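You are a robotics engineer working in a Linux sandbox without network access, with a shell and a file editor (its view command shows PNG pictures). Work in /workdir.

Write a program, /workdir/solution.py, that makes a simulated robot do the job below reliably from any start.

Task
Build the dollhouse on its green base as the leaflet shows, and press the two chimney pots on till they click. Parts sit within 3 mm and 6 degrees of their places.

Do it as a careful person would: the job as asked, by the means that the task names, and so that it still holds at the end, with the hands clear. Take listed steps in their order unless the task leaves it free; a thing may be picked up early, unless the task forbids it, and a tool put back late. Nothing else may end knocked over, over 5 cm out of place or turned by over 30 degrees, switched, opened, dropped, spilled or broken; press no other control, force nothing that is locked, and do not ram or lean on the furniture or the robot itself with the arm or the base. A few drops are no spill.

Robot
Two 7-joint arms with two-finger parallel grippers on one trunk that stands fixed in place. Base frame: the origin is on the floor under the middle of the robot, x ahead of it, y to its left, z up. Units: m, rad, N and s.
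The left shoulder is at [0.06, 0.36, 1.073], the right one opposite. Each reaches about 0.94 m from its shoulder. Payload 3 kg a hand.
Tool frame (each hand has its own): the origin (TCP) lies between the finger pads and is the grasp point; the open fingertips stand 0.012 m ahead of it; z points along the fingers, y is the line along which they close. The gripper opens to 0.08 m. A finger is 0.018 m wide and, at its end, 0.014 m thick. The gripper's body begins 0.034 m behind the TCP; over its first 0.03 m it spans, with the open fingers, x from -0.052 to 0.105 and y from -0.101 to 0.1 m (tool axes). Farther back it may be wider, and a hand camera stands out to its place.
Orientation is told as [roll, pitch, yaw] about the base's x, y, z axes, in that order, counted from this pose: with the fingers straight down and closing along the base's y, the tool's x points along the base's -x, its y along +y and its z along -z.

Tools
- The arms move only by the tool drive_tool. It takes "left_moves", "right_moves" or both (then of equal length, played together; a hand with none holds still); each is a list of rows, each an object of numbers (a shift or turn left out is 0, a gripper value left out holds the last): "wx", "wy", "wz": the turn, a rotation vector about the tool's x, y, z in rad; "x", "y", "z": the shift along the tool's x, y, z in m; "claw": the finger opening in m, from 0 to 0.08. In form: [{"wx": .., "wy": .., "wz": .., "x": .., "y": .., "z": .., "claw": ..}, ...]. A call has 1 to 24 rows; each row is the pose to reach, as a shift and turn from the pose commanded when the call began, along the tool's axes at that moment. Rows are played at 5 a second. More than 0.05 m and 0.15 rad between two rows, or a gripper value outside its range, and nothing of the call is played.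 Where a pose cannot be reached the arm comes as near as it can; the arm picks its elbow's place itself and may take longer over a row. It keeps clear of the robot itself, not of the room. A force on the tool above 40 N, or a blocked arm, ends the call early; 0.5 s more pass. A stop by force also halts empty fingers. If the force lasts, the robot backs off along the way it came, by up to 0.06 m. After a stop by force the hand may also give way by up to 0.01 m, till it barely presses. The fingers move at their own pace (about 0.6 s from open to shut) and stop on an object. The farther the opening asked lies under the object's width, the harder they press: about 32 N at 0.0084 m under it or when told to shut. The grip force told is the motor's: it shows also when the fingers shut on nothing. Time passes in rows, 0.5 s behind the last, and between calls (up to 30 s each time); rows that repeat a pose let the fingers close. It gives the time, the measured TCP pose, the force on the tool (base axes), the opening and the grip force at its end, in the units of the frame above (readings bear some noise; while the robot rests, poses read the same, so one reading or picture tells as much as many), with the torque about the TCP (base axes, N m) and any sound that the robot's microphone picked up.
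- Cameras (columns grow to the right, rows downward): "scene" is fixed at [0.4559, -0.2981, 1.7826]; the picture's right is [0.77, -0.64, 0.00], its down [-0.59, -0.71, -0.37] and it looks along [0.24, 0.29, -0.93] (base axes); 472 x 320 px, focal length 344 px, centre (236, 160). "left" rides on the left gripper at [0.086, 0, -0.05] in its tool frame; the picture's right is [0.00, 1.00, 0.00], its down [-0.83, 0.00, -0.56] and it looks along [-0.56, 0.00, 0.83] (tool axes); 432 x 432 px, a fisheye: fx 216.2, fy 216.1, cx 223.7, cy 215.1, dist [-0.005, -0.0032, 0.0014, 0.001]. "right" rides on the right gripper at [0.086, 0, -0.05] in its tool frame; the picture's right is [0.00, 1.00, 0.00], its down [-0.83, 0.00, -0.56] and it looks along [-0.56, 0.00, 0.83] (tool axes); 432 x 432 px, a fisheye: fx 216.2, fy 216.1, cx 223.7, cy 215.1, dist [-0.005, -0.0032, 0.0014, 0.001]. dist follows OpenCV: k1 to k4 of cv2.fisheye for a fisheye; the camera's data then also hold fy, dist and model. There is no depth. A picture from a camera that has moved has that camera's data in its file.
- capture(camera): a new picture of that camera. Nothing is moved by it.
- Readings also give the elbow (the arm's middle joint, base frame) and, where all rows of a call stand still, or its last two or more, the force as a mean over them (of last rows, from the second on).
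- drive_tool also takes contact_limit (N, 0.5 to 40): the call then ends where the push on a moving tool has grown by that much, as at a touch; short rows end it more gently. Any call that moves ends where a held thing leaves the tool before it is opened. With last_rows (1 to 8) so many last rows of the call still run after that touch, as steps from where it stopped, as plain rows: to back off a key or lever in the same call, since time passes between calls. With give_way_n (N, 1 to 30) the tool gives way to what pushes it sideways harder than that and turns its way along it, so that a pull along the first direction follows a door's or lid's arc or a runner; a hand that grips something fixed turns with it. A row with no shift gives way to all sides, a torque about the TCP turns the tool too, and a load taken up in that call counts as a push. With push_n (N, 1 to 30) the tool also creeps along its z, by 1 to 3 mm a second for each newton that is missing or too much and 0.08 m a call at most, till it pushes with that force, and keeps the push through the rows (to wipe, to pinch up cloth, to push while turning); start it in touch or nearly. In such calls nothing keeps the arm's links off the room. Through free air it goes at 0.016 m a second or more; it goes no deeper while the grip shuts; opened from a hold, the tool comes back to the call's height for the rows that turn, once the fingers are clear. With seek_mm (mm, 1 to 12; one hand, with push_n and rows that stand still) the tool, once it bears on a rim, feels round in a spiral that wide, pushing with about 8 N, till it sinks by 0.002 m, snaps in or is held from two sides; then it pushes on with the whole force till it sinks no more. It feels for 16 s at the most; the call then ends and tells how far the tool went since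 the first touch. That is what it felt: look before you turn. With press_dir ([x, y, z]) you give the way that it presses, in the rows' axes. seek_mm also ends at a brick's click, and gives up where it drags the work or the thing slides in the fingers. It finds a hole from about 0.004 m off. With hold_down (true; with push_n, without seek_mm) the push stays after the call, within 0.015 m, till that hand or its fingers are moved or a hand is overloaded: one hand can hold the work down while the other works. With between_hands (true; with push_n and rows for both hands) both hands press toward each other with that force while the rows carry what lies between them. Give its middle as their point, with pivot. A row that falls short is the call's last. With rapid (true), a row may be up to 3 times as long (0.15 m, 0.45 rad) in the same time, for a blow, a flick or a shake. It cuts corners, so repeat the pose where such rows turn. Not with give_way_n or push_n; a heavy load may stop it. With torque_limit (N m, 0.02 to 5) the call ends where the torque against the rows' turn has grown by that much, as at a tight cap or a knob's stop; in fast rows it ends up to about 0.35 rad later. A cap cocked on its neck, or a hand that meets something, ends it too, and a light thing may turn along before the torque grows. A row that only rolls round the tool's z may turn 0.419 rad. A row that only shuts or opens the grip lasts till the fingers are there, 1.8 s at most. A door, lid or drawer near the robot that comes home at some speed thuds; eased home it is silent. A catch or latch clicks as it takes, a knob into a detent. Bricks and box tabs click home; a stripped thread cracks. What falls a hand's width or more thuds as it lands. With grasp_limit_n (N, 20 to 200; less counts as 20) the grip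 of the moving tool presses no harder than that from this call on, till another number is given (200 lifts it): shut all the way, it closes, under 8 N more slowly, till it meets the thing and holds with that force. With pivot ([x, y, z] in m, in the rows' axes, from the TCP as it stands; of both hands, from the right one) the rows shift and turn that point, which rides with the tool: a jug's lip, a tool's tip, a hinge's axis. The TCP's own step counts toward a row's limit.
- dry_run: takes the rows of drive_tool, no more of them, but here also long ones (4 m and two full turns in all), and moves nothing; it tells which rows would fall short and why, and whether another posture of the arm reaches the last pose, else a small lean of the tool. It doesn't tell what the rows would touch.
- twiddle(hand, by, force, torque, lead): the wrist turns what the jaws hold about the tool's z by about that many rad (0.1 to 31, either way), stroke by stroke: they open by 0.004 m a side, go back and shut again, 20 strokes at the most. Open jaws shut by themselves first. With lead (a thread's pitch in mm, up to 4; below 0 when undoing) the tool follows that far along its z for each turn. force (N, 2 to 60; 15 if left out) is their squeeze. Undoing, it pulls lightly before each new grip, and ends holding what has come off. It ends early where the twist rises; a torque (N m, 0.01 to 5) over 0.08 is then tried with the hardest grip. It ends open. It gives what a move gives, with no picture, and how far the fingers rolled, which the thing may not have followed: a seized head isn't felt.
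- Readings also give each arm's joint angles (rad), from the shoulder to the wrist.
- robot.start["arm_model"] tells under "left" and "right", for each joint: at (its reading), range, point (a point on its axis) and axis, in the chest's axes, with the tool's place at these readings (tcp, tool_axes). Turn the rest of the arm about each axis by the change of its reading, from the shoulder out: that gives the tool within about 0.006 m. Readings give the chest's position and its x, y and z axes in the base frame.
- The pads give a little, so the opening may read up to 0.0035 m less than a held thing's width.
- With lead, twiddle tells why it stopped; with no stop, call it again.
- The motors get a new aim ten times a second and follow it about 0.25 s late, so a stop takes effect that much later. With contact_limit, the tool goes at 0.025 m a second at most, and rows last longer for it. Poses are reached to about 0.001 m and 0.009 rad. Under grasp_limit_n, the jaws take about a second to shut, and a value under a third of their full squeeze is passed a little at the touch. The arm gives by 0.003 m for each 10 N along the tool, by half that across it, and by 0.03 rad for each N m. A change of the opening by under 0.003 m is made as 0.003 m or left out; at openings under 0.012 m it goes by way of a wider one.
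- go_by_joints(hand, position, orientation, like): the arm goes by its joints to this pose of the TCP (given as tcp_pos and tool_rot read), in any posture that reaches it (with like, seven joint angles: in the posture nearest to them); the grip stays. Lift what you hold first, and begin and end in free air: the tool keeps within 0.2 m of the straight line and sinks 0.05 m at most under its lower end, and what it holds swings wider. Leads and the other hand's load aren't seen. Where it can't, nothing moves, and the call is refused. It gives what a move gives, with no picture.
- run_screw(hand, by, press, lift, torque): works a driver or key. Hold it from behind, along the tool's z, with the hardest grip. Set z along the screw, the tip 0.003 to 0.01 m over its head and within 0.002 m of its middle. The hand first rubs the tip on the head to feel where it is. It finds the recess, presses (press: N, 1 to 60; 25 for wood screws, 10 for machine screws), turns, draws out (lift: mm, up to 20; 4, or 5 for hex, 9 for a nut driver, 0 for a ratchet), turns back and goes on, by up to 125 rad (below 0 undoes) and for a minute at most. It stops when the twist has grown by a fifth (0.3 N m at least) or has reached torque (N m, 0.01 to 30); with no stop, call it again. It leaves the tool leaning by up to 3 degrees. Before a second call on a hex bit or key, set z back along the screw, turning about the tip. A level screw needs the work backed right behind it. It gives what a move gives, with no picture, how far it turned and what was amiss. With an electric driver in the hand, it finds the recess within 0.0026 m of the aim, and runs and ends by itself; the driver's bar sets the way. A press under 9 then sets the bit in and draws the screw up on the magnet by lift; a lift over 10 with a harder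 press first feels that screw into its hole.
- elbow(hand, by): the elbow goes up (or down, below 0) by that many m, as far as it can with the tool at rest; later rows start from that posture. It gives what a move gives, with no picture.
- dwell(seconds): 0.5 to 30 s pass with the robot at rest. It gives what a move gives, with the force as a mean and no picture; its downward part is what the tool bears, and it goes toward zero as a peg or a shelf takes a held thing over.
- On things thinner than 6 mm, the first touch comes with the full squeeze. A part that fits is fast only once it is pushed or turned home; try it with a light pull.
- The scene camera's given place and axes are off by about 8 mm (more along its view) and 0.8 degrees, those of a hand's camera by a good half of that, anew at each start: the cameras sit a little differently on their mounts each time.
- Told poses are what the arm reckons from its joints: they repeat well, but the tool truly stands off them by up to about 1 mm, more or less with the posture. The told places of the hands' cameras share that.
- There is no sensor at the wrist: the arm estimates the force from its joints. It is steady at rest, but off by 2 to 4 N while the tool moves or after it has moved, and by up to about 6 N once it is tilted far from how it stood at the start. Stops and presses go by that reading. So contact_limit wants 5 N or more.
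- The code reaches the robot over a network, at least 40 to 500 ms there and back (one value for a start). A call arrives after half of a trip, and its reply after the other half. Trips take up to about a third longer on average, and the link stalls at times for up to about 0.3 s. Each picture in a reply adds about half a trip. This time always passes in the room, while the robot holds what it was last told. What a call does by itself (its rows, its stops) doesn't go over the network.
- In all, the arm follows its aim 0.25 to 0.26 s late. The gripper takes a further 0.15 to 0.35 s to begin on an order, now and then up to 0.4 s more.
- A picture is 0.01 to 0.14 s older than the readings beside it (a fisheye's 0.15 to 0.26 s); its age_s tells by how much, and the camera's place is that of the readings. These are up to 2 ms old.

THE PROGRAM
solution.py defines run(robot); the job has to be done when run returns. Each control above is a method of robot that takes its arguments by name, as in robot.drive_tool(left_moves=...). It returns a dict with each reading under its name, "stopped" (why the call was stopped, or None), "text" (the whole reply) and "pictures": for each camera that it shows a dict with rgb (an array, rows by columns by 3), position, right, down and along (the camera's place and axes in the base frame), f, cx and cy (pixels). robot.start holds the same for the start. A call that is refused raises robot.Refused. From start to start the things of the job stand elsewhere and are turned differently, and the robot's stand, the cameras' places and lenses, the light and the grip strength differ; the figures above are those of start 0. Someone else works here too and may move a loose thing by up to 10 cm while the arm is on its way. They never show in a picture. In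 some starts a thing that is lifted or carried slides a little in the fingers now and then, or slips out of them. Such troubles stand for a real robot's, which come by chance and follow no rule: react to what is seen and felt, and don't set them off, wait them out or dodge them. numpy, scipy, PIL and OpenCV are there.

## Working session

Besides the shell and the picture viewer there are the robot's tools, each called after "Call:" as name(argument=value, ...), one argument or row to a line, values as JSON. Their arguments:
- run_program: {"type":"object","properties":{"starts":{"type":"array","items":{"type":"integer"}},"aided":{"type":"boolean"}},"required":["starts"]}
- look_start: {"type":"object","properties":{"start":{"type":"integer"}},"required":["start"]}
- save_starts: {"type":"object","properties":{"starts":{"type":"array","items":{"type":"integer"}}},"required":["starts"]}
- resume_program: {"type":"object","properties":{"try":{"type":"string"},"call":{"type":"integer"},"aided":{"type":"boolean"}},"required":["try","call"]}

Start 0 reads:
t: 0.0
left_tcp_pos: [0.5648, 0.2277, 0.9854]
left_tool_rot: [0.0, -0.002, -0.002]
left_contact_force: [0.0, 0.0, 0.0]
left_torque: [0.0, 0.0, 0.0]
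left_width: 0.0799
left_gripper_force: 0.1
left_joint angles: [0.162, 0.031, 0.094, 2.269, -0.005, 0.841, 0.258]
left_elbow: [0.149, 0.3369, 1.3859]
right_tcp_pos: [0.5055, -0.1843, 1.0415]
right_tool_rot: [0.0, 0.0, 0.0]
right_contact_force: [0.0, 0.0, 0.0]
right_torque: [0.0, 0.0, 0.0]
right_width: 0.0799
right_gripper_force: 0.0
right_joint angles: [0.276, -0.171, 0.098, 2.344, 0.021, 0.969, 0.36]
right_elbow: [0.084, -0.3451, 1.3982]
chest position: [0.0001, 0.0002, 1.0729]
chest axes: [[1.0, 0.0, 0.0], [0.0, 1.0, 0.0], [0.0, 0.0, 1.0]]
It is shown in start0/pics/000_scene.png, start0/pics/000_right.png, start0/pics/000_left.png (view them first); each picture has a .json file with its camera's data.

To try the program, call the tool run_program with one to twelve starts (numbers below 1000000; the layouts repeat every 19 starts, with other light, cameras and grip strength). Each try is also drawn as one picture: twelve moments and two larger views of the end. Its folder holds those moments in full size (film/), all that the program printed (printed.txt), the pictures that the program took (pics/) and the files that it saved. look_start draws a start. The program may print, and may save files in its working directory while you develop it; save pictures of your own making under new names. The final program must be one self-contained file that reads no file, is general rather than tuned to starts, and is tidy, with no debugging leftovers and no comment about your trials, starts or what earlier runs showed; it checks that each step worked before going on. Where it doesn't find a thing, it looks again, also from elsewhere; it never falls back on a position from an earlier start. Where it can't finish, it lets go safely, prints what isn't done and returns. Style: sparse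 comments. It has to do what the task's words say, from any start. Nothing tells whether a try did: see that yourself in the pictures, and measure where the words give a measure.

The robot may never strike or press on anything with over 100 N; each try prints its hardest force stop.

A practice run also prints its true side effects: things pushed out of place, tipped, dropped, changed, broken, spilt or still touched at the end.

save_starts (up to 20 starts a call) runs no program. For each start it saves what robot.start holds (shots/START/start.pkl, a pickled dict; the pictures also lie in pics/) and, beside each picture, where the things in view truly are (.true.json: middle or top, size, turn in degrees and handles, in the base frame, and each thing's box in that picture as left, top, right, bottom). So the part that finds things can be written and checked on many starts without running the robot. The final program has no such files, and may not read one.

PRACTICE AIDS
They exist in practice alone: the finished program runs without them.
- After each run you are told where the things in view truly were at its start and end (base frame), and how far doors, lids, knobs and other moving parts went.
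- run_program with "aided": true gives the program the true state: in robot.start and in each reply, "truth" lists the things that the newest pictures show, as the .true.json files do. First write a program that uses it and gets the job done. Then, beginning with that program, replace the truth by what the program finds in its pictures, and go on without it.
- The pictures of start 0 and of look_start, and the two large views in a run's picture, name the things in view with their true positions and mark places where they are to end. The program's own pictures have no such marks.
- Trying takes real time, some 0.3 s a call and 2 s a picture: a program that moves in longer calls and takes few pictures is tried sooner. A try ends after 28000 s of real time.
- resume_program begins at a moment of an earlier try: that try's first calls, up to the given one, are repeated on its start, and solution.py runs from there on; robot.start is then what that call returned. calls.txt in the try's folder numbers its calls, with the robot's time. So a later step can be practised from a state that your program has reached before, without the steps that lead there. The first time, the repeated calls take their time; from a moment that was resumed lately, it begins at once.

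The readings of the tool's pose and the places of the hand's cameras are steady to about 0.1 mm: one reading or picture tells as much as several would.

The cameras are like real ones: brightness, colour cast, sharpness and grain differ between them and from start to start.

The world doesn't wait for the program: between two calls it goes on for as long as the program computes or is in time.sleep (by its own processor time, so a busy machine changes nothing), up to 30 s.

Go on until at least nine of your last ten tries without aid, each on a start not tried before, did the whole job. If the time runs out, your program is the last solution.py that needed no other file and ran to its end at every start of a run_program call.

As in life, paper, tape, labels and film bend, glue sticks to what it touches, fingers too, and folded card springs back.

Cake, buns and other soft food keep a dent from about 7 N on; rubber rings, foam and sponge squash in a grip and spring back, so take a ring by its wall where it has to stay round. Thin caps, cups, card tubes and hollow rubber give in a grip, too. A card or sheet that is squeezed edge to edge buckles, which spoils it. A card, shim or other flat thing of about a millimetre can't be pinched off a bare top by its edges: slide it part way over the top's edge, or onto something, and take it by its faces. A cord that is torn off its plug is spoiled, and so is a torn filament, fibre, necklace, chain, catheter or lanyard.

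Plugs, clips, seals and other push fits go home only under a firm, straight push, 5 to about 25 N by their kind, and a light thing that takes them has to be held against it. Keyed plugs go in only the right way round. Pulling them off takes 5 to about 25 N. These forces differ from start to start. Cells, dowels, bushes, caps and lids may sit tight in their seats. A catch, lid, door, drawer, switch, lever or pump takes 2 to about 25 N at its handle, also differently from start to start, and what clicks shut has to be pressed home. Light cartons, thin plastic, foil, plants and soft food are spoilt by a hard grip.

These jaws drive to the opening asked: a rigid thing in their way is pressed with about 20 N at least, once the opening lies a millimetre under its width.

```bash
cd /workdir; ls -laR . | head -50; cat start0/pics/*.json; nproc; free -g; python3 -c "import cv2, scipy, numpy; print(cv2.__version__, scipy.__version__, numpy.__version__)"
```

```text
.:
total 16
drwxr-xr-x  4 agent agent 4096 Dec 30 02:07 .
drwxr-xr-x 22 root  root  4096 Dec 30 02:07 ..
drwxr-xr-x  2 agent agent 4096 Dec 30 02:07 pics
drwxr-xr-x  3 agent agent 4096 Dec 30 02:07 start0

./pics:
total 8
drwxr-xr-x 2 agent agent 4096 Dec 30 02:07 .
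drwxr-xr-x 4 agent agent 4096 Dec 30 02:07 ..

./start0:
total 12
drwxr-xr-x 3 agent agent 4096 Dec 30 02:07 .
drwxr-xr-x 4 agent agent 4096 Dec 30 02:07 ..
drwxr-xr-x 2 agent agent 4096 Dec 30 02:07 pics

./start0/pics:
total 772
drwxr-xr-x 2 agent agent   4096 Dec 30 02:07 .
drwxr-xr-x 3 agent agent   4096 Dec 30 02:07 ..
-rw-r--r-- 1 agent agent    271 Jan  1  1970 000_left.json
-rw-r--r-- 1 agent agent 251708 Jan  1  1970 000_left.png
-rw-r--r-- 1 agent agent    271 Jan  1  1970 000_right.json
-rw-r--r-- 1 agent agent 250562 Jan  1  1970 000_right.png
-rw-r--r-- 1 agent agent    197 Jan  1  1970 000_scene.json
-rw-r--r-- 1 agent agent 259449 Jan  1  1970 000_scene.png
{"position": [0.4784, 0.2275, 1.0364], "right": [0.0016, 1.0, 0.0003], "down": [0.8261, -0.0014, 0.5635], "along": [0.5635, -0.0006, -0.8261], "f": 216.2, "cx": 223.7, "cy": 215.1, "fy": 216.1, "dist": [-0.005, -0.0032, 0.0014, 0.001], "model": "fisheye", "age_s": 0.178}{"position": [0.4196, -0.1839, 1.0921], "right": [-0.0009, 1.0, 0.0002], "down": [0.8274, 0.0006, 0.5617], "along": [0.5617, 0.0007, -0.8274], "f": 216.2, "cx": 223.7, "cy": 215.1, "fy": 216.1, "dist": [-0.005, -0.0032, 0.0014, 0.001], "model": "fisheye", "age_s": 0.176}{"position": [0.4559, -0.2981, 1.7826], "right": [0.768, -0.6405, 0.0], "down": [-0.5945, -0.7129, -0.372], "along": [0.2382, 0.2857, -0.9282], "f": 343.9, "cx": 236.0, "cy": 160.0, "age_s": 0.076}2
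               total        used        free      shared  buff/cache   available
Mem:               3           0           3           0           0           3
Swap:              0           0           0
4.12.0 1.16.1 2.3.5
```

View /workdir/start0/pics/000_scene.png

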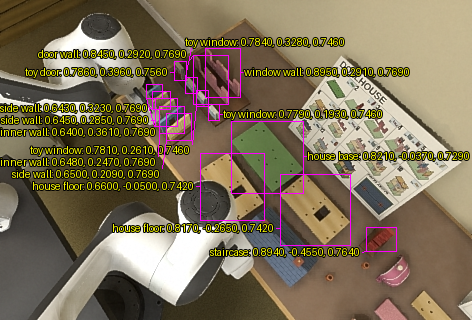

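View /workdir/start0/pics/000_right.png

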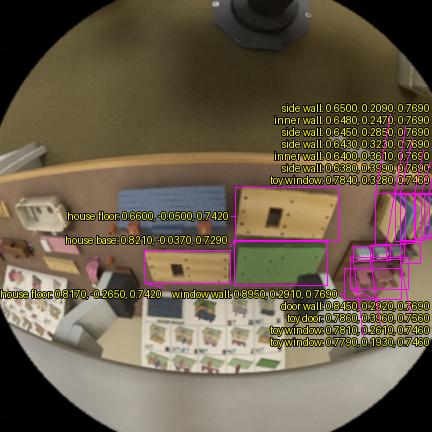

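View /workdir/start0/pics/000_left.png

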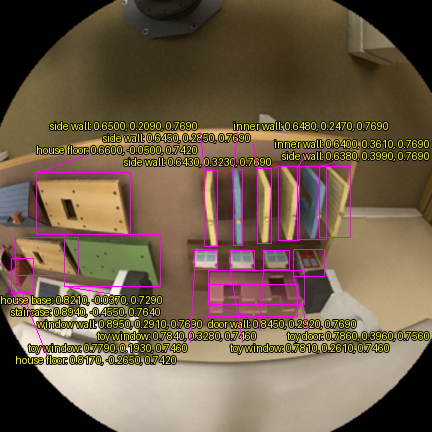

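Call:
save_starts(
  starts=[0,1,2,3,4,5,6,7,8,9,10,11,12,13,14,15,16,17,18],
)

```text
shots/0: start.pkl, pics/000_scene.true.json, pics/000_right.true.json, pics/000_left.true.json
shots/1: start.pkl, pics/000_scene.true.json, pics/000_right.true.json, pics/000_left.true.json
shots/2: start.pkl, pics/000_scene.true.json, pics/000_right.true.json, pics/000_left.true.json
shots/3: start.pkl, pics/000_scene.true.json, pics/000_right.true.json, pics/000_left.true.json
shots/4: start.pkl, pics/000_scene.true.json, pics/000_right.true.json, pics/000_left.true.json
shots/5: start.pkl, pics/000_scene.true.json, pics/000_right.true.json, pics/000_left.true.json
shots/6: start.pkl, pics/000_scene.true.json, pics/000_right.true.json, pics/000_left.true.json
shots/7: start.pkl, pics/000_scene.true.json, pics/000_right.true.json, pics/000_left.true.json
shots/8: start.pkl, pics/000_scene.true.json, pics/000_right.true.json, pics/000_left.true.json
shots/9: start.pkl, pics/000_scene.true.json, pics/000_right.true.json, pics/000_left.true.json
shots/10: start.pkl, pics/000_scene.true.json, pics/000_right.true.json, pics/000_left.true.json
shots/11: start.pkl, pics/000_scene.true.json, pics/000_right.true.json, pics/000_left.true.json
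shots/12: start.pkl, pics/000_scene.true.json, pics/000_right.true.json, pics/000_left.true.json
shots/13: start.pkl, pics/000_scene.true.json, pics/000_right.true.json, pics/000_left.true.json
shots/14: start.pkl, pics/000_scene.true.json, pics/000_right.true.json, pics/000_left.true.json
shots/15: start.pkl, pics/000_scene.true.json, pics/000_right.true.json, pics/000_left.true.json
shots/16: start.pkl, pics/000_scene.true.json, pics/000_right.true.json, pics/000_left.true.json
shots/17: start.pkl, pics/000_scene.true.json, pics/000_right.true.json, pics/000_left.true.json
shots/18: start.pkl, pics/000_scene.true.json, pics/000_right.true.json, pics/000_left.true.json
```

```bash
cd /workdir; ls -R shots/0; cat shots/0/pics/000_scene.true.json; echo; cat shots/0/pics/000_left.true.json; echo; python3 -c "
import pickle
s=pickle.load(open('shots/0/start.pkl','rb'))
for k,v in s.items():
    if k=='pictures':
        for c,p in v.items(): print(c,{a:(b.shape if hasattr(b,'shape') and a=='rgb' else b) for a,b in p.items()})
    else: print(k,':',v)
"
```

```text
shots/0:
pics
start.pkl

shots/0/pics:
000_left.json
000_left.png
000_left.true.json
000_right.json
000_right.png
000_right.true.json
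000_scene.json
000_scene.png
000_scene.true.json
{"time_s": 0.0, "things": [{"name": "house base", "centre": [0.821, -0.037, 0.729], "size": [0.22, 0.13, 0.018], "yaw": -92.0, "tilt": 0, "foot_top_z": [0.72, 0.738], "box": [231, 121, 303, 193]}, {"name": "staircase", "centre": [0.894, -0.455, 0.764], "size": [0.026, 0.063, 0.077], "yaw": -87.0, "tilt": 0, "foot_top_z": [0.726, 0.803], "box": [366, 227, 396, 251]}, {"name": "door wall", "centre": [0.845, 0.292, 0.769], "size": [0.19, 0.008, 0.085], "yaw": -92.0, "tilt": 0, "foot_top_z": [0.726, 0.811], "box": [193, 55, 228, 104]}, {"name": "toy door", "centre": [0.786, 0.396, 0.756], "size": [0.044, 0.015, 0.064], "yaw": -92.0, "tilt": 0, "foot_top_z": [0.724, 0.788], "box": [174, 61, 186, 80]}, {"name": "toy window", "centre": [0.784, 0.328, 0.746], "size": [0.044, 0.015, 0.044], "yaw": -92.0, "tilt": 0, "foot_top_z": [0.724, 0.768], "box": [185, 77, 197, 93]}, {"name": "side wall", "centre": [0.638, 0.399, 0.769], "size": [0.09, 0.008, 0.085], "yaw": 4.0, "tilt": 0, "foot_top_z": [0.726, 0.811]}, {"name": "inner wall", "centre": [0.64, 0.361, 0.769], "size": [0.09, 0.008, 0.085], "yaw": 4.0, "tilt": 0, "foot_top_z": [0.726, 0.811], "box": [146, 84, 162, 98]}, {"name": "side wall", "centre": [0.643, 0.323, 0.769], "size": [0.09, 0.008, 0.085], "yaw": 4.0, "tilt": 0, "foot_top_z": [0.726, 0.811], "box": [152, 91, 170, 109]}, {"name": "house floor", "centre": [0.66, -0.05, 0.742], "size": [0.2, 0.108, 0.009], "yaw": -95.0, "tilt": 0, "foot_top_z": [0.738, 0.747], "box": [200, 153, 264, 220]}, {"name": "window wall", "centre": [0.895, 0.291, 0.769], "size": [0.19, 0.008, 0.085], "yaw": -92.0, "tilt": 0, "foot_top_z": [0.726, 0.811], "box": [205, 48, 240, 97]}, {"name": "toy window", "centre": [0.781, 0.261, 0.746], "size":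 [0.044, 0.015, 0.044], "yaw": -92.0, "tilt": 0, "foot_top_z": [0.724, 0.768], "box": [196, 90, 208, 106]}, {"name": "toy window", "centre": [0.779, 0.193, 0.746], "size": [0.044, 0.015, 0.044], "yaw": -92.0, "tilt": 0, "foot_top_z": [0.724, 0.768], "box": [208, 104, 219, 120]}, {"name": "side wall", "centre": [0.645, 0.285, 0.769], "size": [0.09, 0.008, 0.085], "yaw": 4.0, "tilt": 0, "foot_top_z": [0.726, 0.811], "box": [155, 98, 177, 126]}, {"name": "inner wall", "centre": [0.648, 0.247, 0.769], "size": [0.09, 0.008, 0.085], "yaw": 4.0, "tilt": 0, "foot_top_z": [0.726, 0.811], "box": [159, 106, 184, 133]}, {"name": "side wall", "centre": [0.65, 0.209, 0.769], "size": [0.09, 0.008, 0.085], "yaw": 4.0, "tilt": 0, "foot_top_z": [0.726, 0.811], "box": [166, 113, 191, 140]}, {"name": "house floor", "centre": [0.817, -0.265, 0.742], "size": [0.2, 0.108, 0.009], "yaw": -90.0, "tilt": 0, "foot_top_z": [0.738, 0.747], "box": [280, 174, 350, 245]}]}
{"time_s": 0.0, "things": [{"name": "house base", "centre": [0.821, -0.037, 0.729], "size": [0.22, 0.13, 0.018], "yaw": -92.0, "tilt": 0, "foot_top_z": [0.72, 0.738], "box": [64, 234, 160, 286]}, {"name": "staircase", "centre": [0.894, -0.455, 0.764], "size": [0.026, 0.063, 0.077], "yaw": -87.0, "tilt": 0, "foot_top_z": [0.726, 0.803], "box": [11, 258, 33, 292]}, {"name": "door wall", "centre": [0.845, 0.292, 0.769], "size": [0.19, 0.008, 0.085], "yaw": -92.0, "tilt": 0, "foot_top_z": [0.726, 0.811], "box": [208, 270, 304, 304]}, {"name": "toy door", "centre": [0.786, 0.396, 0.756], "size": [0.044, 0.015, 0.064], "yaw": -92.0, "tilt": 0, "foot_top_z": [0.724, 0.788], "box": [293, 249, 324, 276]}, {"name": "toy window", "centre": [0.784, 0.328, 0.746], "size": [0.044, 0.015, 0.044], "yaw": -92.0, "tilt": 0, "foot_top_z": [0.724, 0.768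], "box": [263, 250, 289, 269]}, {"name": "side wall", "centre": [0.638, 0.399, 0.769], "size": [0.09, 0.008, 0.085], "yaw": 4.0, "tilt": 0, "foot_top_z": [0.726, 0.811], "box": [319, 166, 350, 237]}, {"name": "inner wall", "centre": [0.64, 0.361, 0.769], "size": [0.09, 0.008, 0.085], "yaw": 4.0, "tilt": 0, "foot_top_z": [0.726, 0.811], "box": [297, 166, 326, 239]}, {"name": "side wall", "centre": [0.643, 0.323, 0.769], "size": [0.09, 0.008, 0.085], "yaw": 4.0, "tilt": 0, "foot_top_z": [0.726, 0.811], "box": [278, 166, 299, 240]}, {"name": "house floor", "centre": [0.66, -0.05, 0.742], "size": [0.2, 0.108, 0.009], "yaw": -95.0, "tilt": 0, "foot_top_z": [0.738, 0.747], "box": [36, 172, 130, 234]}, {"name": "window wall", "centre": [0.895, 0.291, 0.769], "size": [0.19, 0.008, 0.085], "yaw": -92.0, "tilt": 0, "foot_top_z": [0.726, 0.811], "box": [209, 284, 297, 316]}, {"name": "toy window", "centre": [0.781, 0.261, 0.746], "size": [0.044, 0.015, 0.044], "yaw": -92.0, "tilt": 0, "foot_top_z": [0.724, 0.768], "box": [230, 250, 254, 269]}, {"name": "toy window", "centre": [0.779, 0.193, 0.746], "size": [0.044, 0.015, 0.044], "yaw": -92.0, "tilt": 0, "foot_top_z": [0.724, 0.768], "box": [194, 250, 217, 269]}, {"name": "side wall", "centre": [0.645, 0.285, 0.769], "size": [0.09, 0.008, 0.085], "yaw": 4.0, "tilt": 0, "foot_top_z": [0.726, 0.811], "box": [257, 168, 271, 243]}, {"name": "inner wall", "centre": [0.648, 0.247, 0.769], "size": [0.09, 0.008, 0.085], "yaw": 4.0, "tilt": 0, "foot_top_z": [0.726, 0.811], "box": [233, 169, 242, 245]}, {"name": "side wall", "centre": [0.65, 0.209, 0.769], "size": [0.09, 0.008, 0.085], "yaw": 4.0, "tilt": 0, "foot_top_z": [0.726, 0.811], "box": [204, 170, 217, 246]}, {"name": "house floor", "centre": [0.817, -0.265, 0.742], "size": [0.2, 0.108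, 0.009], "yaw": -90.0, "tilt": 0, "foot_top_z": [0.738, 0.747], "box": [15, 237, 78, 275]}]}
stopped : None
text : t: 0.0
left_tcp_pos: [0.5648, 0.2277, 0.9854]
left_tool_rot: [0.0, -0.002, -0.002]
left_contact_force: [0.0, 0.0, 0.0]
left_torque: [0.0, 0.0, 0.0]
left_width: 0.0799
left_gripper_force: 0.1
left_joint angles: [0.162, 0.031, 0.094, 2.269, -0.005, 0.841, 0.258]
left_elbow: [0.149, 0.3369, 1.3859]
right_tcp_pos: [0.5055, -0.1843, 1.0415]
right_tool_rot: [0.0, 0.0, 0.0]
right_contact_force: [0.0, 0.0, 0.0]
right_torque: [0.0, 0.0, 0.0]
right_width: 0.0799
right_gripper_force: 0.0
right_joint angles: [0.276, -0.171, 0.098, 2.344, 0.021, 0.969, 0.36]
right_elbow: [0.084, -0.3451, 1.3982]
chest position: [0.0001, 0.0002, 1.0729]
chest axes: [[1.0, 0.0, 0.0], [0.0, 1.0, 0.0], [0.0, 0.0, 1.0]]
t : 0.0
left_tcp_pos : [0.5648, 0.2277, 0.9854]
left_tool_rot : [0.0, -0.002, -0.002]
left_contact_force : [0.0, 0.0, 0.0]
left_torque : [0.0, 0.0, 0.0]
left_width : 0.0799
left_gripper_force : 0.1
left_joint angles : [0.162, 0.031, 0.094, 2.269, -0.005, 0.841, 0.258]
left_elbow : [0.149, 0.3369, 1.3859]
right_tcp_pos : [0.5055, -0.1843, 1.0415]
right_tool_rot : [0.0, 0.0, 0.0]
right_contact_force : [0.0, 0.0, 0.0]
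right_torque : [0.0, 0.0, 0.0]
right_width : 0.0799
right_gripper_force : 0.0
right_joint angles : [0.276, -0.171, 0.098, 2.344, 0.021, 0.969, 0.36]
right_elbow : [0.084, -0.3451, 1.3982]
chest position : [0.0001, 0.0002, 1.0729]
chest axes : [[1.0, 0.0, 0.0], [0.0, 1.0, 0.0], [0.0, 0.0, 1.0]]
scene {'position': array([ 0.4559, -0.2981,  1.7826]), 'right': array([ 0.768 , -0.6405,  0.    ]), 'down': array([-0.5945, -0.7129, -0.372 ]), 'along': array([ 0.2382,  0.2857, -0.9282]), 'f': 343.9, 'cx': 236.0, 'cy': 160.0, 'age_s': 0.076, 'rgb': (320, 472, 3)}
right {'position': array([ 0.4196, -0.1839,  1.0921]), 'right': array([-9.e-04,  1.e+00,  2.e-04]), 'down': array([8.274e-01, 6.000e-04, 5.617e-01]), 'along': array([ 5.617e-01,  7.000e-04, -8.274e-01]), 'f': 216.2, 'cx': 223.7, 'cy': 215.1, 'fy': 216.1, 'dist': array([-0.005 , -0.0032,  0.0014,  0.001 ]), 'model': 'fisheye', 'age_s': 0.176, 'rgb': (432, 432, 3)}
left {'position': array([0.4784, 0.2275, 1.0364]), 'right': array([1.6e-03, 1.0e+00, 3.0e-04]), 'down': array([ 0.8261, -0.0014,  0.5635]), 'along': array([ 5.635e-01, -6.000e-04, -8.261e-01]), 'f': 216.2, 'cx': 223.7, 'cy': 215.1, 'fy': 216.1, 'dist': array([-0.005 , -0.0032,  0.0014,  0.001 ]), 'model': 'fisheye', 'age_s': 0.178, 'rgb': (432, 432, 3)}
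arm_model : {'left': {'at': [0.16179, 0.03054, 0.09495, 2.26893, -0.00454, 0.84055, 0.25761], 'range': [[-2.86234, 2.86234], [-1.72788, 1.72788], [-2.86234, 2.86234], [0.10472, 3.03687], [-2.86234, 2.86234], [-0.57596, 3.12414], [-3.64774, 2.07694]], 'point': [[0.06, 0.36, 0.0], [0.06, 0.36, 0.0], [0.0695, 0.3584, 0.3159], [0.1493, 0.3375, 0.3133], [0.4794, 0.2503, 0.1192], [0.4794, 0.2503, 0.1192], [0.5646, 0.2277, 0.0124]], 'axis': [[0.0, 0.0, -1.0], [0.1611, 0.9869, 0.0], [-0.0302, 0.0049, -0.9995], [0.2539, 0.9672, -0.0029], [-0.7212, 0.1913, 0.6658], [0.2568, 0.9665, 0.0005], [-0.0016, 0.0, 1.0]], 'slides': [False, False, False, False, False, False, False], 'tcp': [0.5648, 0.2277, -0.0876], 'tool_axes': [[-1.0, 0.0021, -0.0016], [0.0021, 1.0, 0.0], [0.0016, 0.0, -1.0]]}, 'right': {'at': [0.27506, -0.17034, 0.09809, 2.3431, 0.02042, 0.96866, 0.35989], 'range': [[-2.86234, 2.86234], [-1.72788, 1.72788], [-2.86234, 2.86234], [0.10472, 3.03687], [-2.86234, 2.86234], [-0.57596, 3.12414], [-3.64774, 2.07694]], 'point': [[0.06, -0.36, 0.0], [0.06, -0.36, 0.0], [0.0085, -0.3746, 0.3114], [0.0841, -0.3448, 0.3253], [0.4233, -0.2152, 0.1756], [0.4233, -0.2152, 0.1756], [0.5056, -0.1842, 0.0686]], 'axis': [[0.0, 0.0, 1.0], [-0.2717, 0.9624, 0.0], [-0.1631, -0.0461, 0.9855], [-0.3633, 0.9315, -0.0166], [0.7709, 0.2905, -0.5669], [-0.3526, 0.9358, 0.0001], [-0.0006, -0.0001, -1.0]], 'slides': [False, False, False, False, False, False, False], 'tcp': [0.5055, -0.1842, -0.0314], 'tool_axes': [[-1.0, -0.0004, 0.0006], [-0.0004, 1.0, -0.0001], [-0.0006, -0.0001, -1.0]]}}
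```

```bash
cd /workdir; mkdir -p v; cat > up.py <<'E'
import sys
from PIL import Image
# up.py src dst scale [l t r b]
im=Image.open(sys.argv[1]).convert('RGB'); s=float(sys.argv[3])
if len(sys.argv)>4: im=im.crop(tuple(map(int,sys.argv[4:8])))
im.resize((int(im.width*s),int(im.height*s)),Image.BICUBIC).save(sys.argv[2])
E
python3 up.py shots/0/pics/000_scene.png v/a.png 3; python3 up.py shots/0/pics/000_right.png v/b.png 3.5 0 140 432 400;python3 up.py shots/0/pics/000_left.png v/c.png 3.5 0 120 432 400
```

```text
(no output)
```

View /workdir/v/a.png

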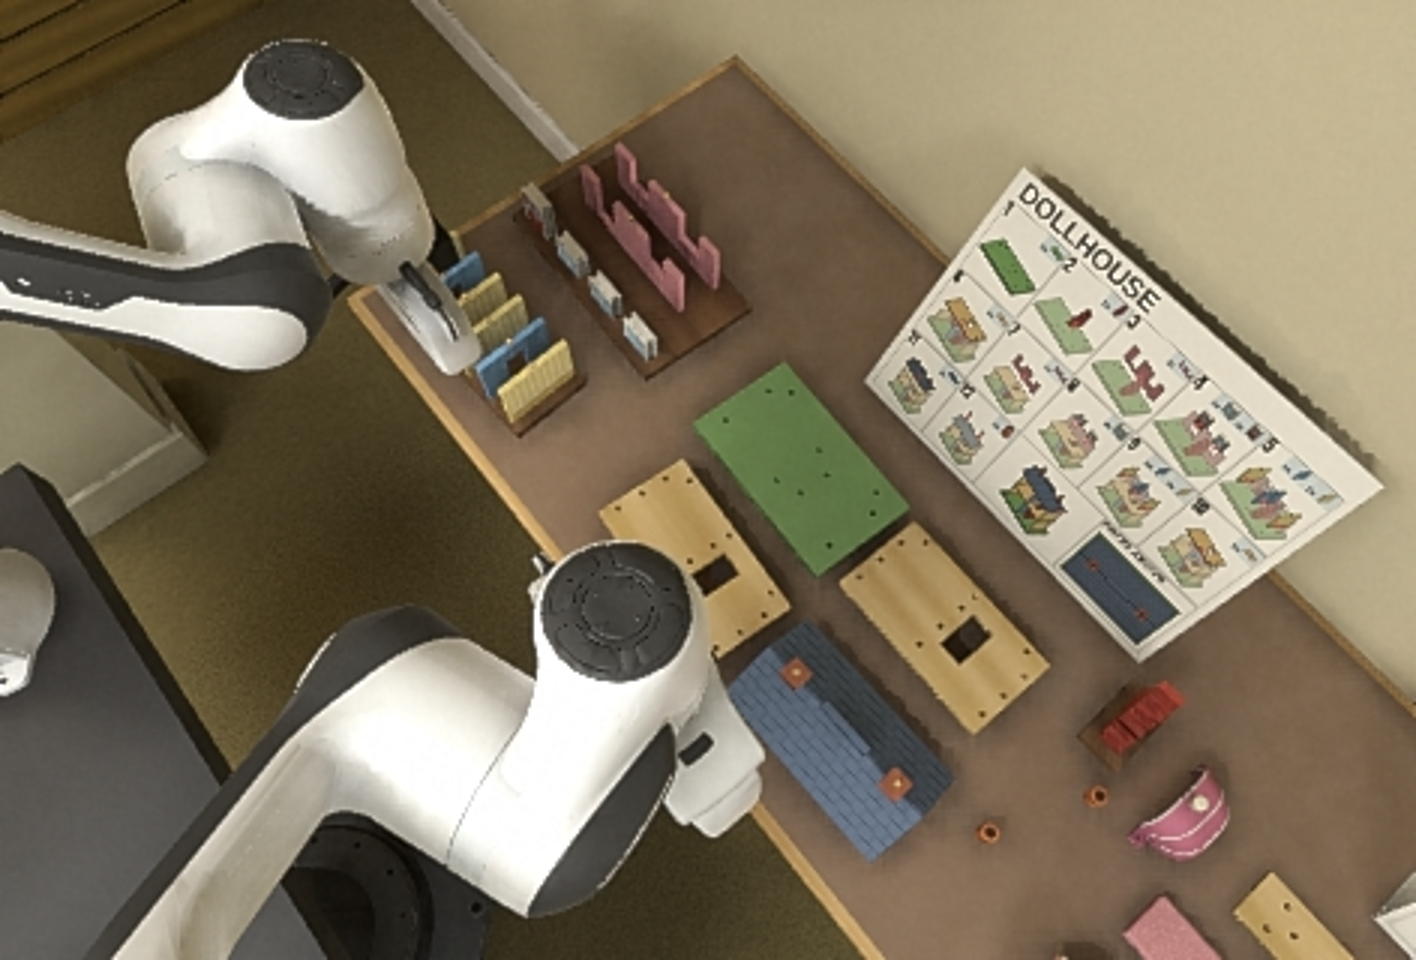

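View /workdir/v/b.png

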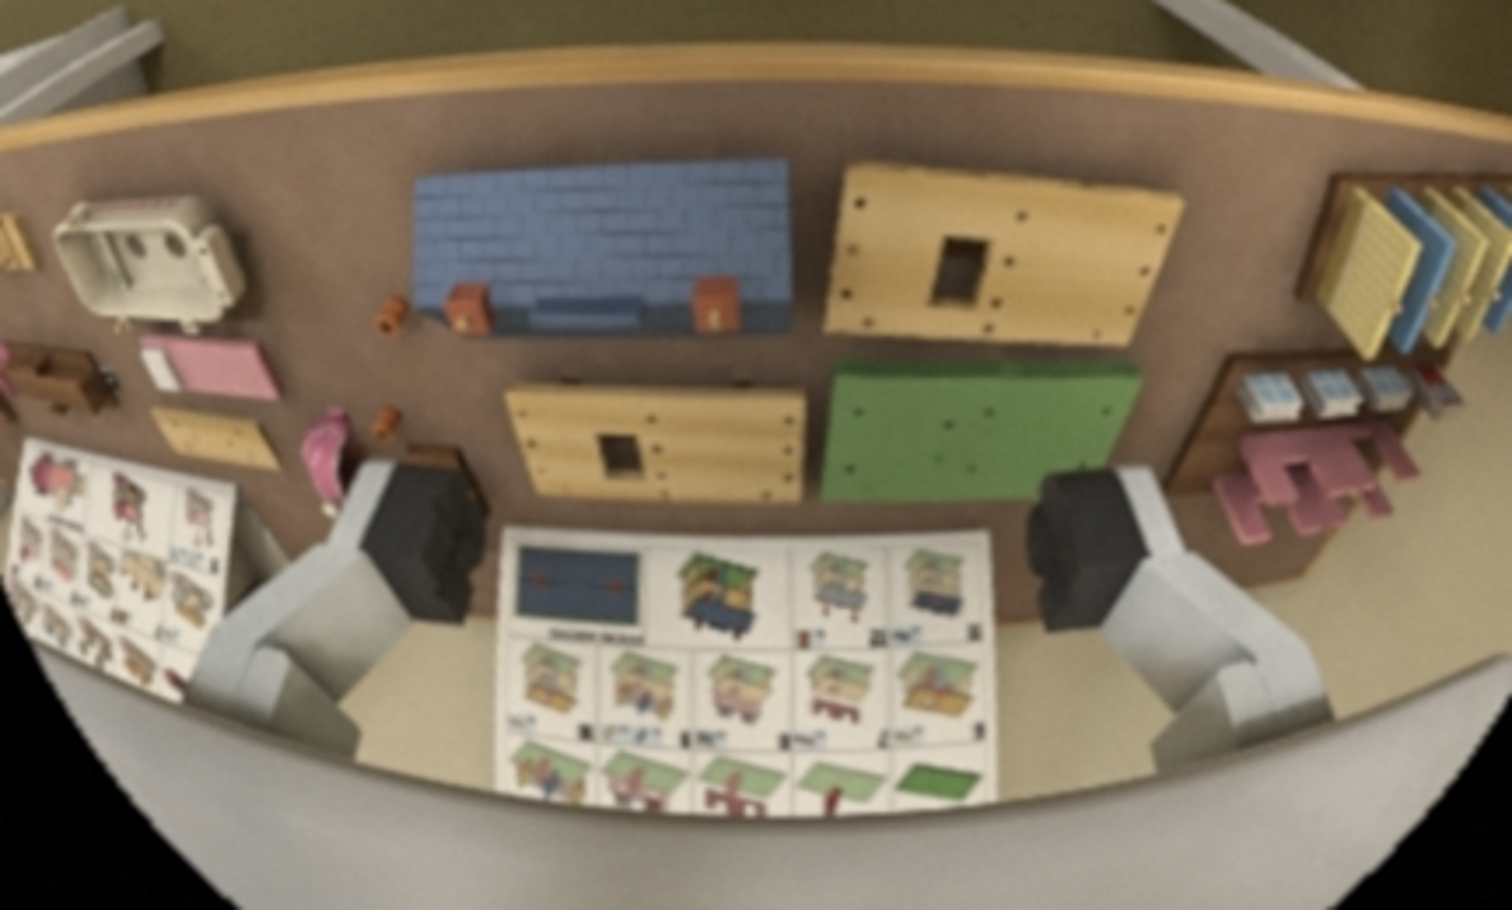

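View /workdir/v/c.png

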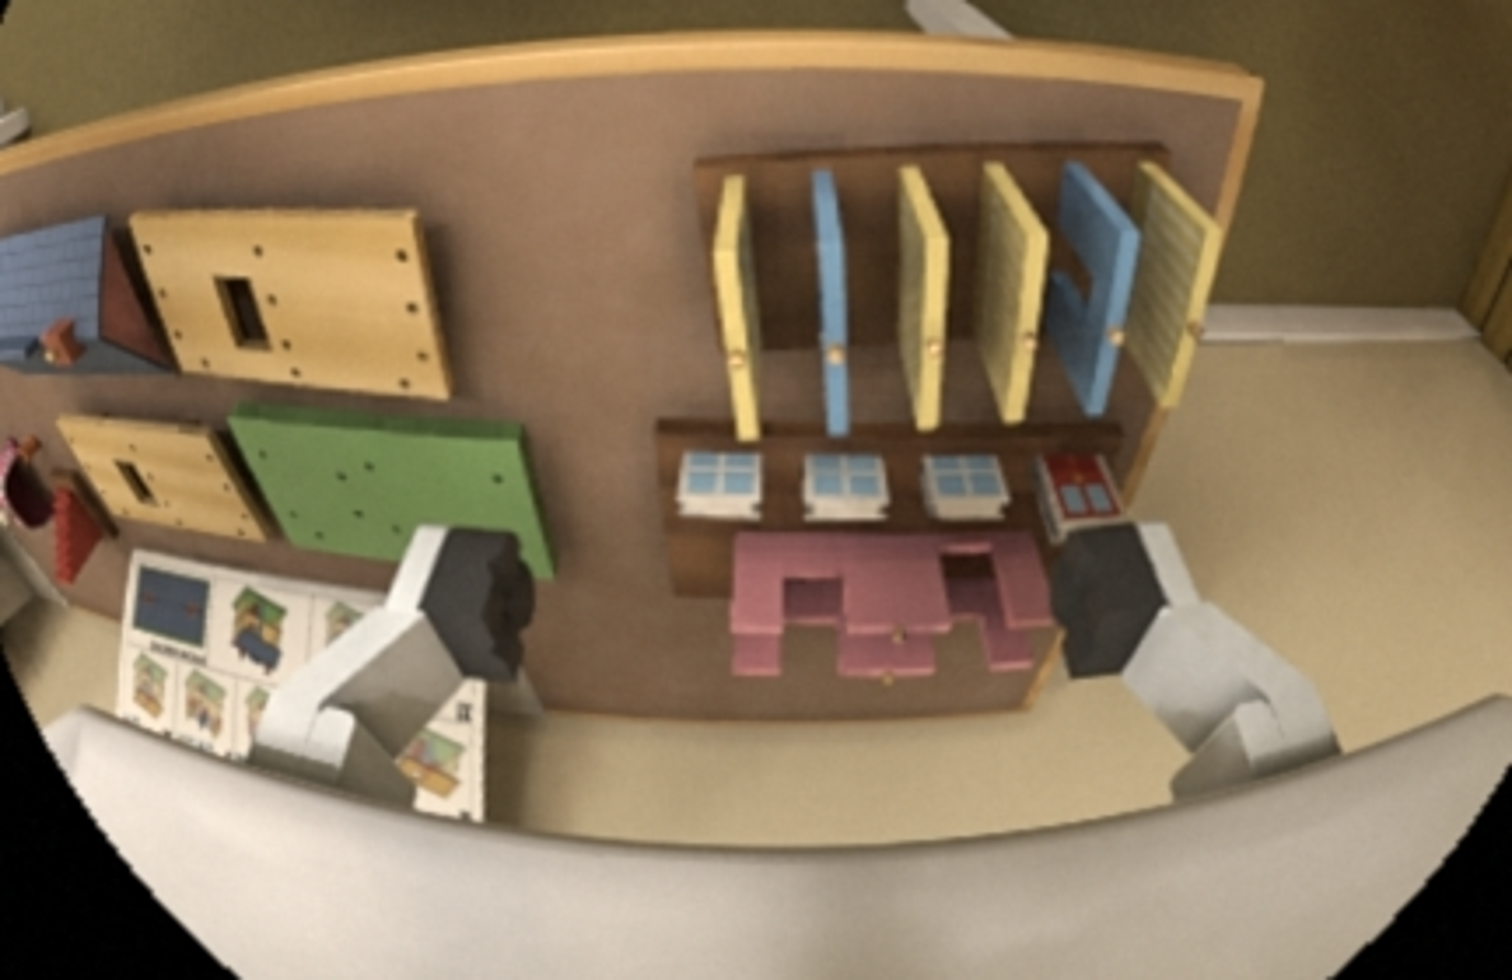

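```bash
cd /workdir; cat > mont.py <<'E'
import sys
from PIL import Image, ImageDraw
# mont.py out cols scale files...
out,cols,s=sys.argv[1],int(sys.argv[2]),float(sys.argv[3]); fs=sys.argv[4:]
ims=[Image.open(f).convert('RGB') for f in fs]
ims=[i.resize((int(i.width*s),int(i.height*s)),Image.BICUBIC) for i in ims]
w=max(i.width for i in ims);h=max(i.height for i in ims)
M=Image.new('RGB',(w*cols,h*((len(ims)+cols-1)//cols)))
for k,(i,f) in enumerate(zip(ims,fs)):
    M.paste(i,((k%cols)*w,(k//cols)*h)); ImageDraw.Draw(M).text(((k%cols)*w+3,(k//cols)*h+3),f[-34:],fill=(255,255,0))
M.save(out)
E
python3 mont.py v/a.png 3 1.4 $(for i in 1 2 3 4 5 6 7 8 9; do echo shots/$i/pics/000_scene.png; done); python3 mont.py v/b.png 3 1.4 $(for i in 10 11 12 13 14 15 16 17 18; do echo shots/$i/pics/000_scene.png; done)
python3 - <<'E'
import json,glob
for s in range(19):
    th={}
    for c in ('scene','left','right'):
        for t in json.load(open(f'shots/{s}/pics/000_{c}.true.json'))['things']:
            th[(t['name'],tuple(t['centre']))]=t
    print('==',s)
    if s<3:
      for k in sorted(th): t=th[k]; print('  ',t['name'],t['centre'],t['size'],t['yaw'],t['tilt'],t['foot_top_z'],{a:b for a,b in t.items() if a not in('name','centre','size','yaw','tilt','foot_top_z','box')})
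E
```

```text
== 0
   door wall [0.845, 0.292, 0.769] [0.19, 0.008, 0.085] -92.0 0 [0.726, 0.811] {}
   house base [0.821, -0.037, 0.729] [0.22, 0.13, 0.018] -92.0 0 [0.72, 0.738] {}
   house floor [0.66, -0.05, 0.742] [0.2, 0.108, 0.009] -95.0 0 [0.738, 0.747] {}
   house floor [0.817, -0.265, 0.742] [0.2, 0.108, 0.009] -90.0 0 [0.738, 0.747] {}
   inner wall [0.64, 0.361, 0.769] [0.09, 0.008, 0.085] 4.0 0 [0.726, 0.811] {}
   inner wall [0.648, 0.247, 0.769] [0.09, 0.008, 0.085] 4.0 0 [0.726, 0.811] {}
   side wall [0.638, 0.399, 0.769] [0.09, 0.008, 0.085] 4.0 0 [0.726, 0.811] {}
   side wall [0.643, 0.323, 0.769] [0.09, 0.008, 0.085] 4.0 0 [0.726, 0.811] {}
   side wall [0.645, 0.285, 0.769] [0.09, 0.008, 0.085] 4.0 0 [0.726, 0.811] {}
   side wall [0.65, 0.209, 0.769] [0.09, 0.008, 0.085] 4.0 0 [0.726, 0.811] {}
   staircase [0.894, -0.455, 0.764] [0.026, 0.063, 0.077] -87.0 0 [0.726, 0.803] {}
   toy door [0.786, 0.396, 0.756] [0.044, 0.015, 0.064] -92.0 0 [0.724, 0.788] {}
   toy window [0.779, 0.193, 0.746] [0.044, 0.015, 0.044] -92.0 0 [0.724, 0.768] {}
   toy window [0.781, 0.261, 0.746] [0.044, 0.015, 0.044] -92.0 0 [0.724, 0.768] {}
   toy window [0.784, 0.328, 0.746] [0.044, 0.015, 0.044] -92.0 0 [0.724, 0.768] {}
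   window wall [0.895, 0.291, 0.769] [0.19, 0.008, 0.085] -92.0 0 [0.726, 0.811] {}
== 1
   door wall [0.825, 0.273, 0.769] [0.19, 0.008, 0.085] -86.0 0 [0.726, 0.811] {}
   house base [0.813, -0.012, 0.729] [0.22, 0.13, 0.018] -87.0 0 [0.72, 0.738] {}
   house floor [0.625, -0.004, 0.742] [0.2, 0.108, 0.009] -96.0 0 [0.738, 0.747] {}
   house floor [0.83, -0.262, 0.742] [0.2, 0.108, 0.009] -87.0 0 [0.738, 0.747] {}
   inner wall [0.621, 0.392, 0.769] [0.09, 0.008, 0.085] 3.0 0 [0.726, 0.811] {}
   inner wall [0.627, 0.278, 0.769] [0.09, 0.008, 0.085] 3.0 0 [0.726, 0.811] {}
   side wall [0.619, 0.43, 0.769] [0.09, 0.008, 0.085] 3.0 0 [0.726, 0.811] {}
   side wall [0.623, 0.354, 0.769] [0.09, 0.008, 0.085] 3.0 0 [0.726, 0.811] {}
   side wall [0.625, 0.316, 0.769] [0.09, 0.008, 0.085] 3.0 0 [0.726, 0.811] {}
   side wall [0.629, 0.24, 0.769] [0.09, 0.008, 0.085] 3.0 0 [0.726, 0.811] {}
   staircase [0.891, -0.451, 0.764] [0.026, 0.063, 0.077] -126.0 0 [0.726, 0.803] {}
   toy door [0.755, 0.37, 0.756] [0.044, 0.015, 0.064] -86.0 0 [0.724, 0.788] {}
   toy window [0.759, 0.302, 0.746] [0.044, 0.015, 0.044] -86.0 0 [0.724, 0.768] {}
   toy window [0.764, 0.235, 0.746] [0.044, 0.015, 0.044] -86.0 0 [0.724, 0.768] {}
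   toy window [0.769, 0.167, 0.746] [0.044, 0.015, 0.044] -86.0 0 [0.724, 0.768] {}
   window wall [0.875, 0.277, 0.769] [0.19, 0.008, 0.085] -86.0 0 [0.726, 0.811] {}
== 2
   door wall [0.835, 0.303, 0.769] [0.19, 0.008, 0.085] -93.0 0 [0.726, 0.811] {}
   house base [0.815, -0.023, 0.729] [0.22, 0.13, 0.018] -94.0 0 [0.72, 0.738] {}
   house floor [0.625, 0.03, 0.742] [0.2, 0.108, 0.009] -102.0 0 [0.738, 0.747] {}
   house floor [0.821, -0.259, 0.742] [0.2, 0.108, 0.009] -86.0 0 [0.738, 0.747] {}
   inner wall [0.631, 0.365, 0.769] [0.09, 0.008, 0.085] 14.0 0 [0.726, 0.811] {}
   inner wall [0.659, 0.254, 0.769] [0.09, 0.008, 0.085] 14.0 0 [0.726, 0.811] {}
   side wall [0.621, 0.402, 0.769] [0.09, 0.008, 0.085] 14.0 0 [0.726, 0.811] {}
   side wall [0.64, 0.328, 0.769] [0.09, 0.008, 0.085] 14.0 0 [0.726, 0.811] {}
   side wall [0.649, 0.291, 0.769] [0.09, 0.008, 0.085] 14.0 0 [0.726, 0.811] {}
   side wall [0.668, 0.217, 0.769] [0.09, 0.008, 0.085] 14.0 0 [0.726, 0.811] {}
   staircase [0.849, -0.452, 0.764] [0.026, 0.063, 0.077] -90.0 0 [0.726, 0.803] {}
   toy door [0.777, 0.408, 0.756] [0.044, 0.015, 0.064] -93.0 0 [0.724, 0.788] {}
   toy window [0.767, 0.204, 0.746] [0.044, 0.015, 0.044] -93.0 0 [0.724, 0.768] {}
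   toy window [0.77, 0.272, 0.746] [0.044, 0.015, 0.044] -93.0 0 [0.724, 0.768] {}
   toy window [0.773, 0.34, 0.746] [0.044, 0.015, 0.044] -93.0 0 [0.724, 0.768] {}
   window wall [0.885, 0.3, 0.769] [0.19, 0.008, 0.085] -93.0 0 [0.726, 0.811] {}
== 3
== 4
== 5
== 6
== 7
== 8
== 9
== 10
== 11
== 12
== 13
== 14
== 15
== 16
== 17
== 18
```

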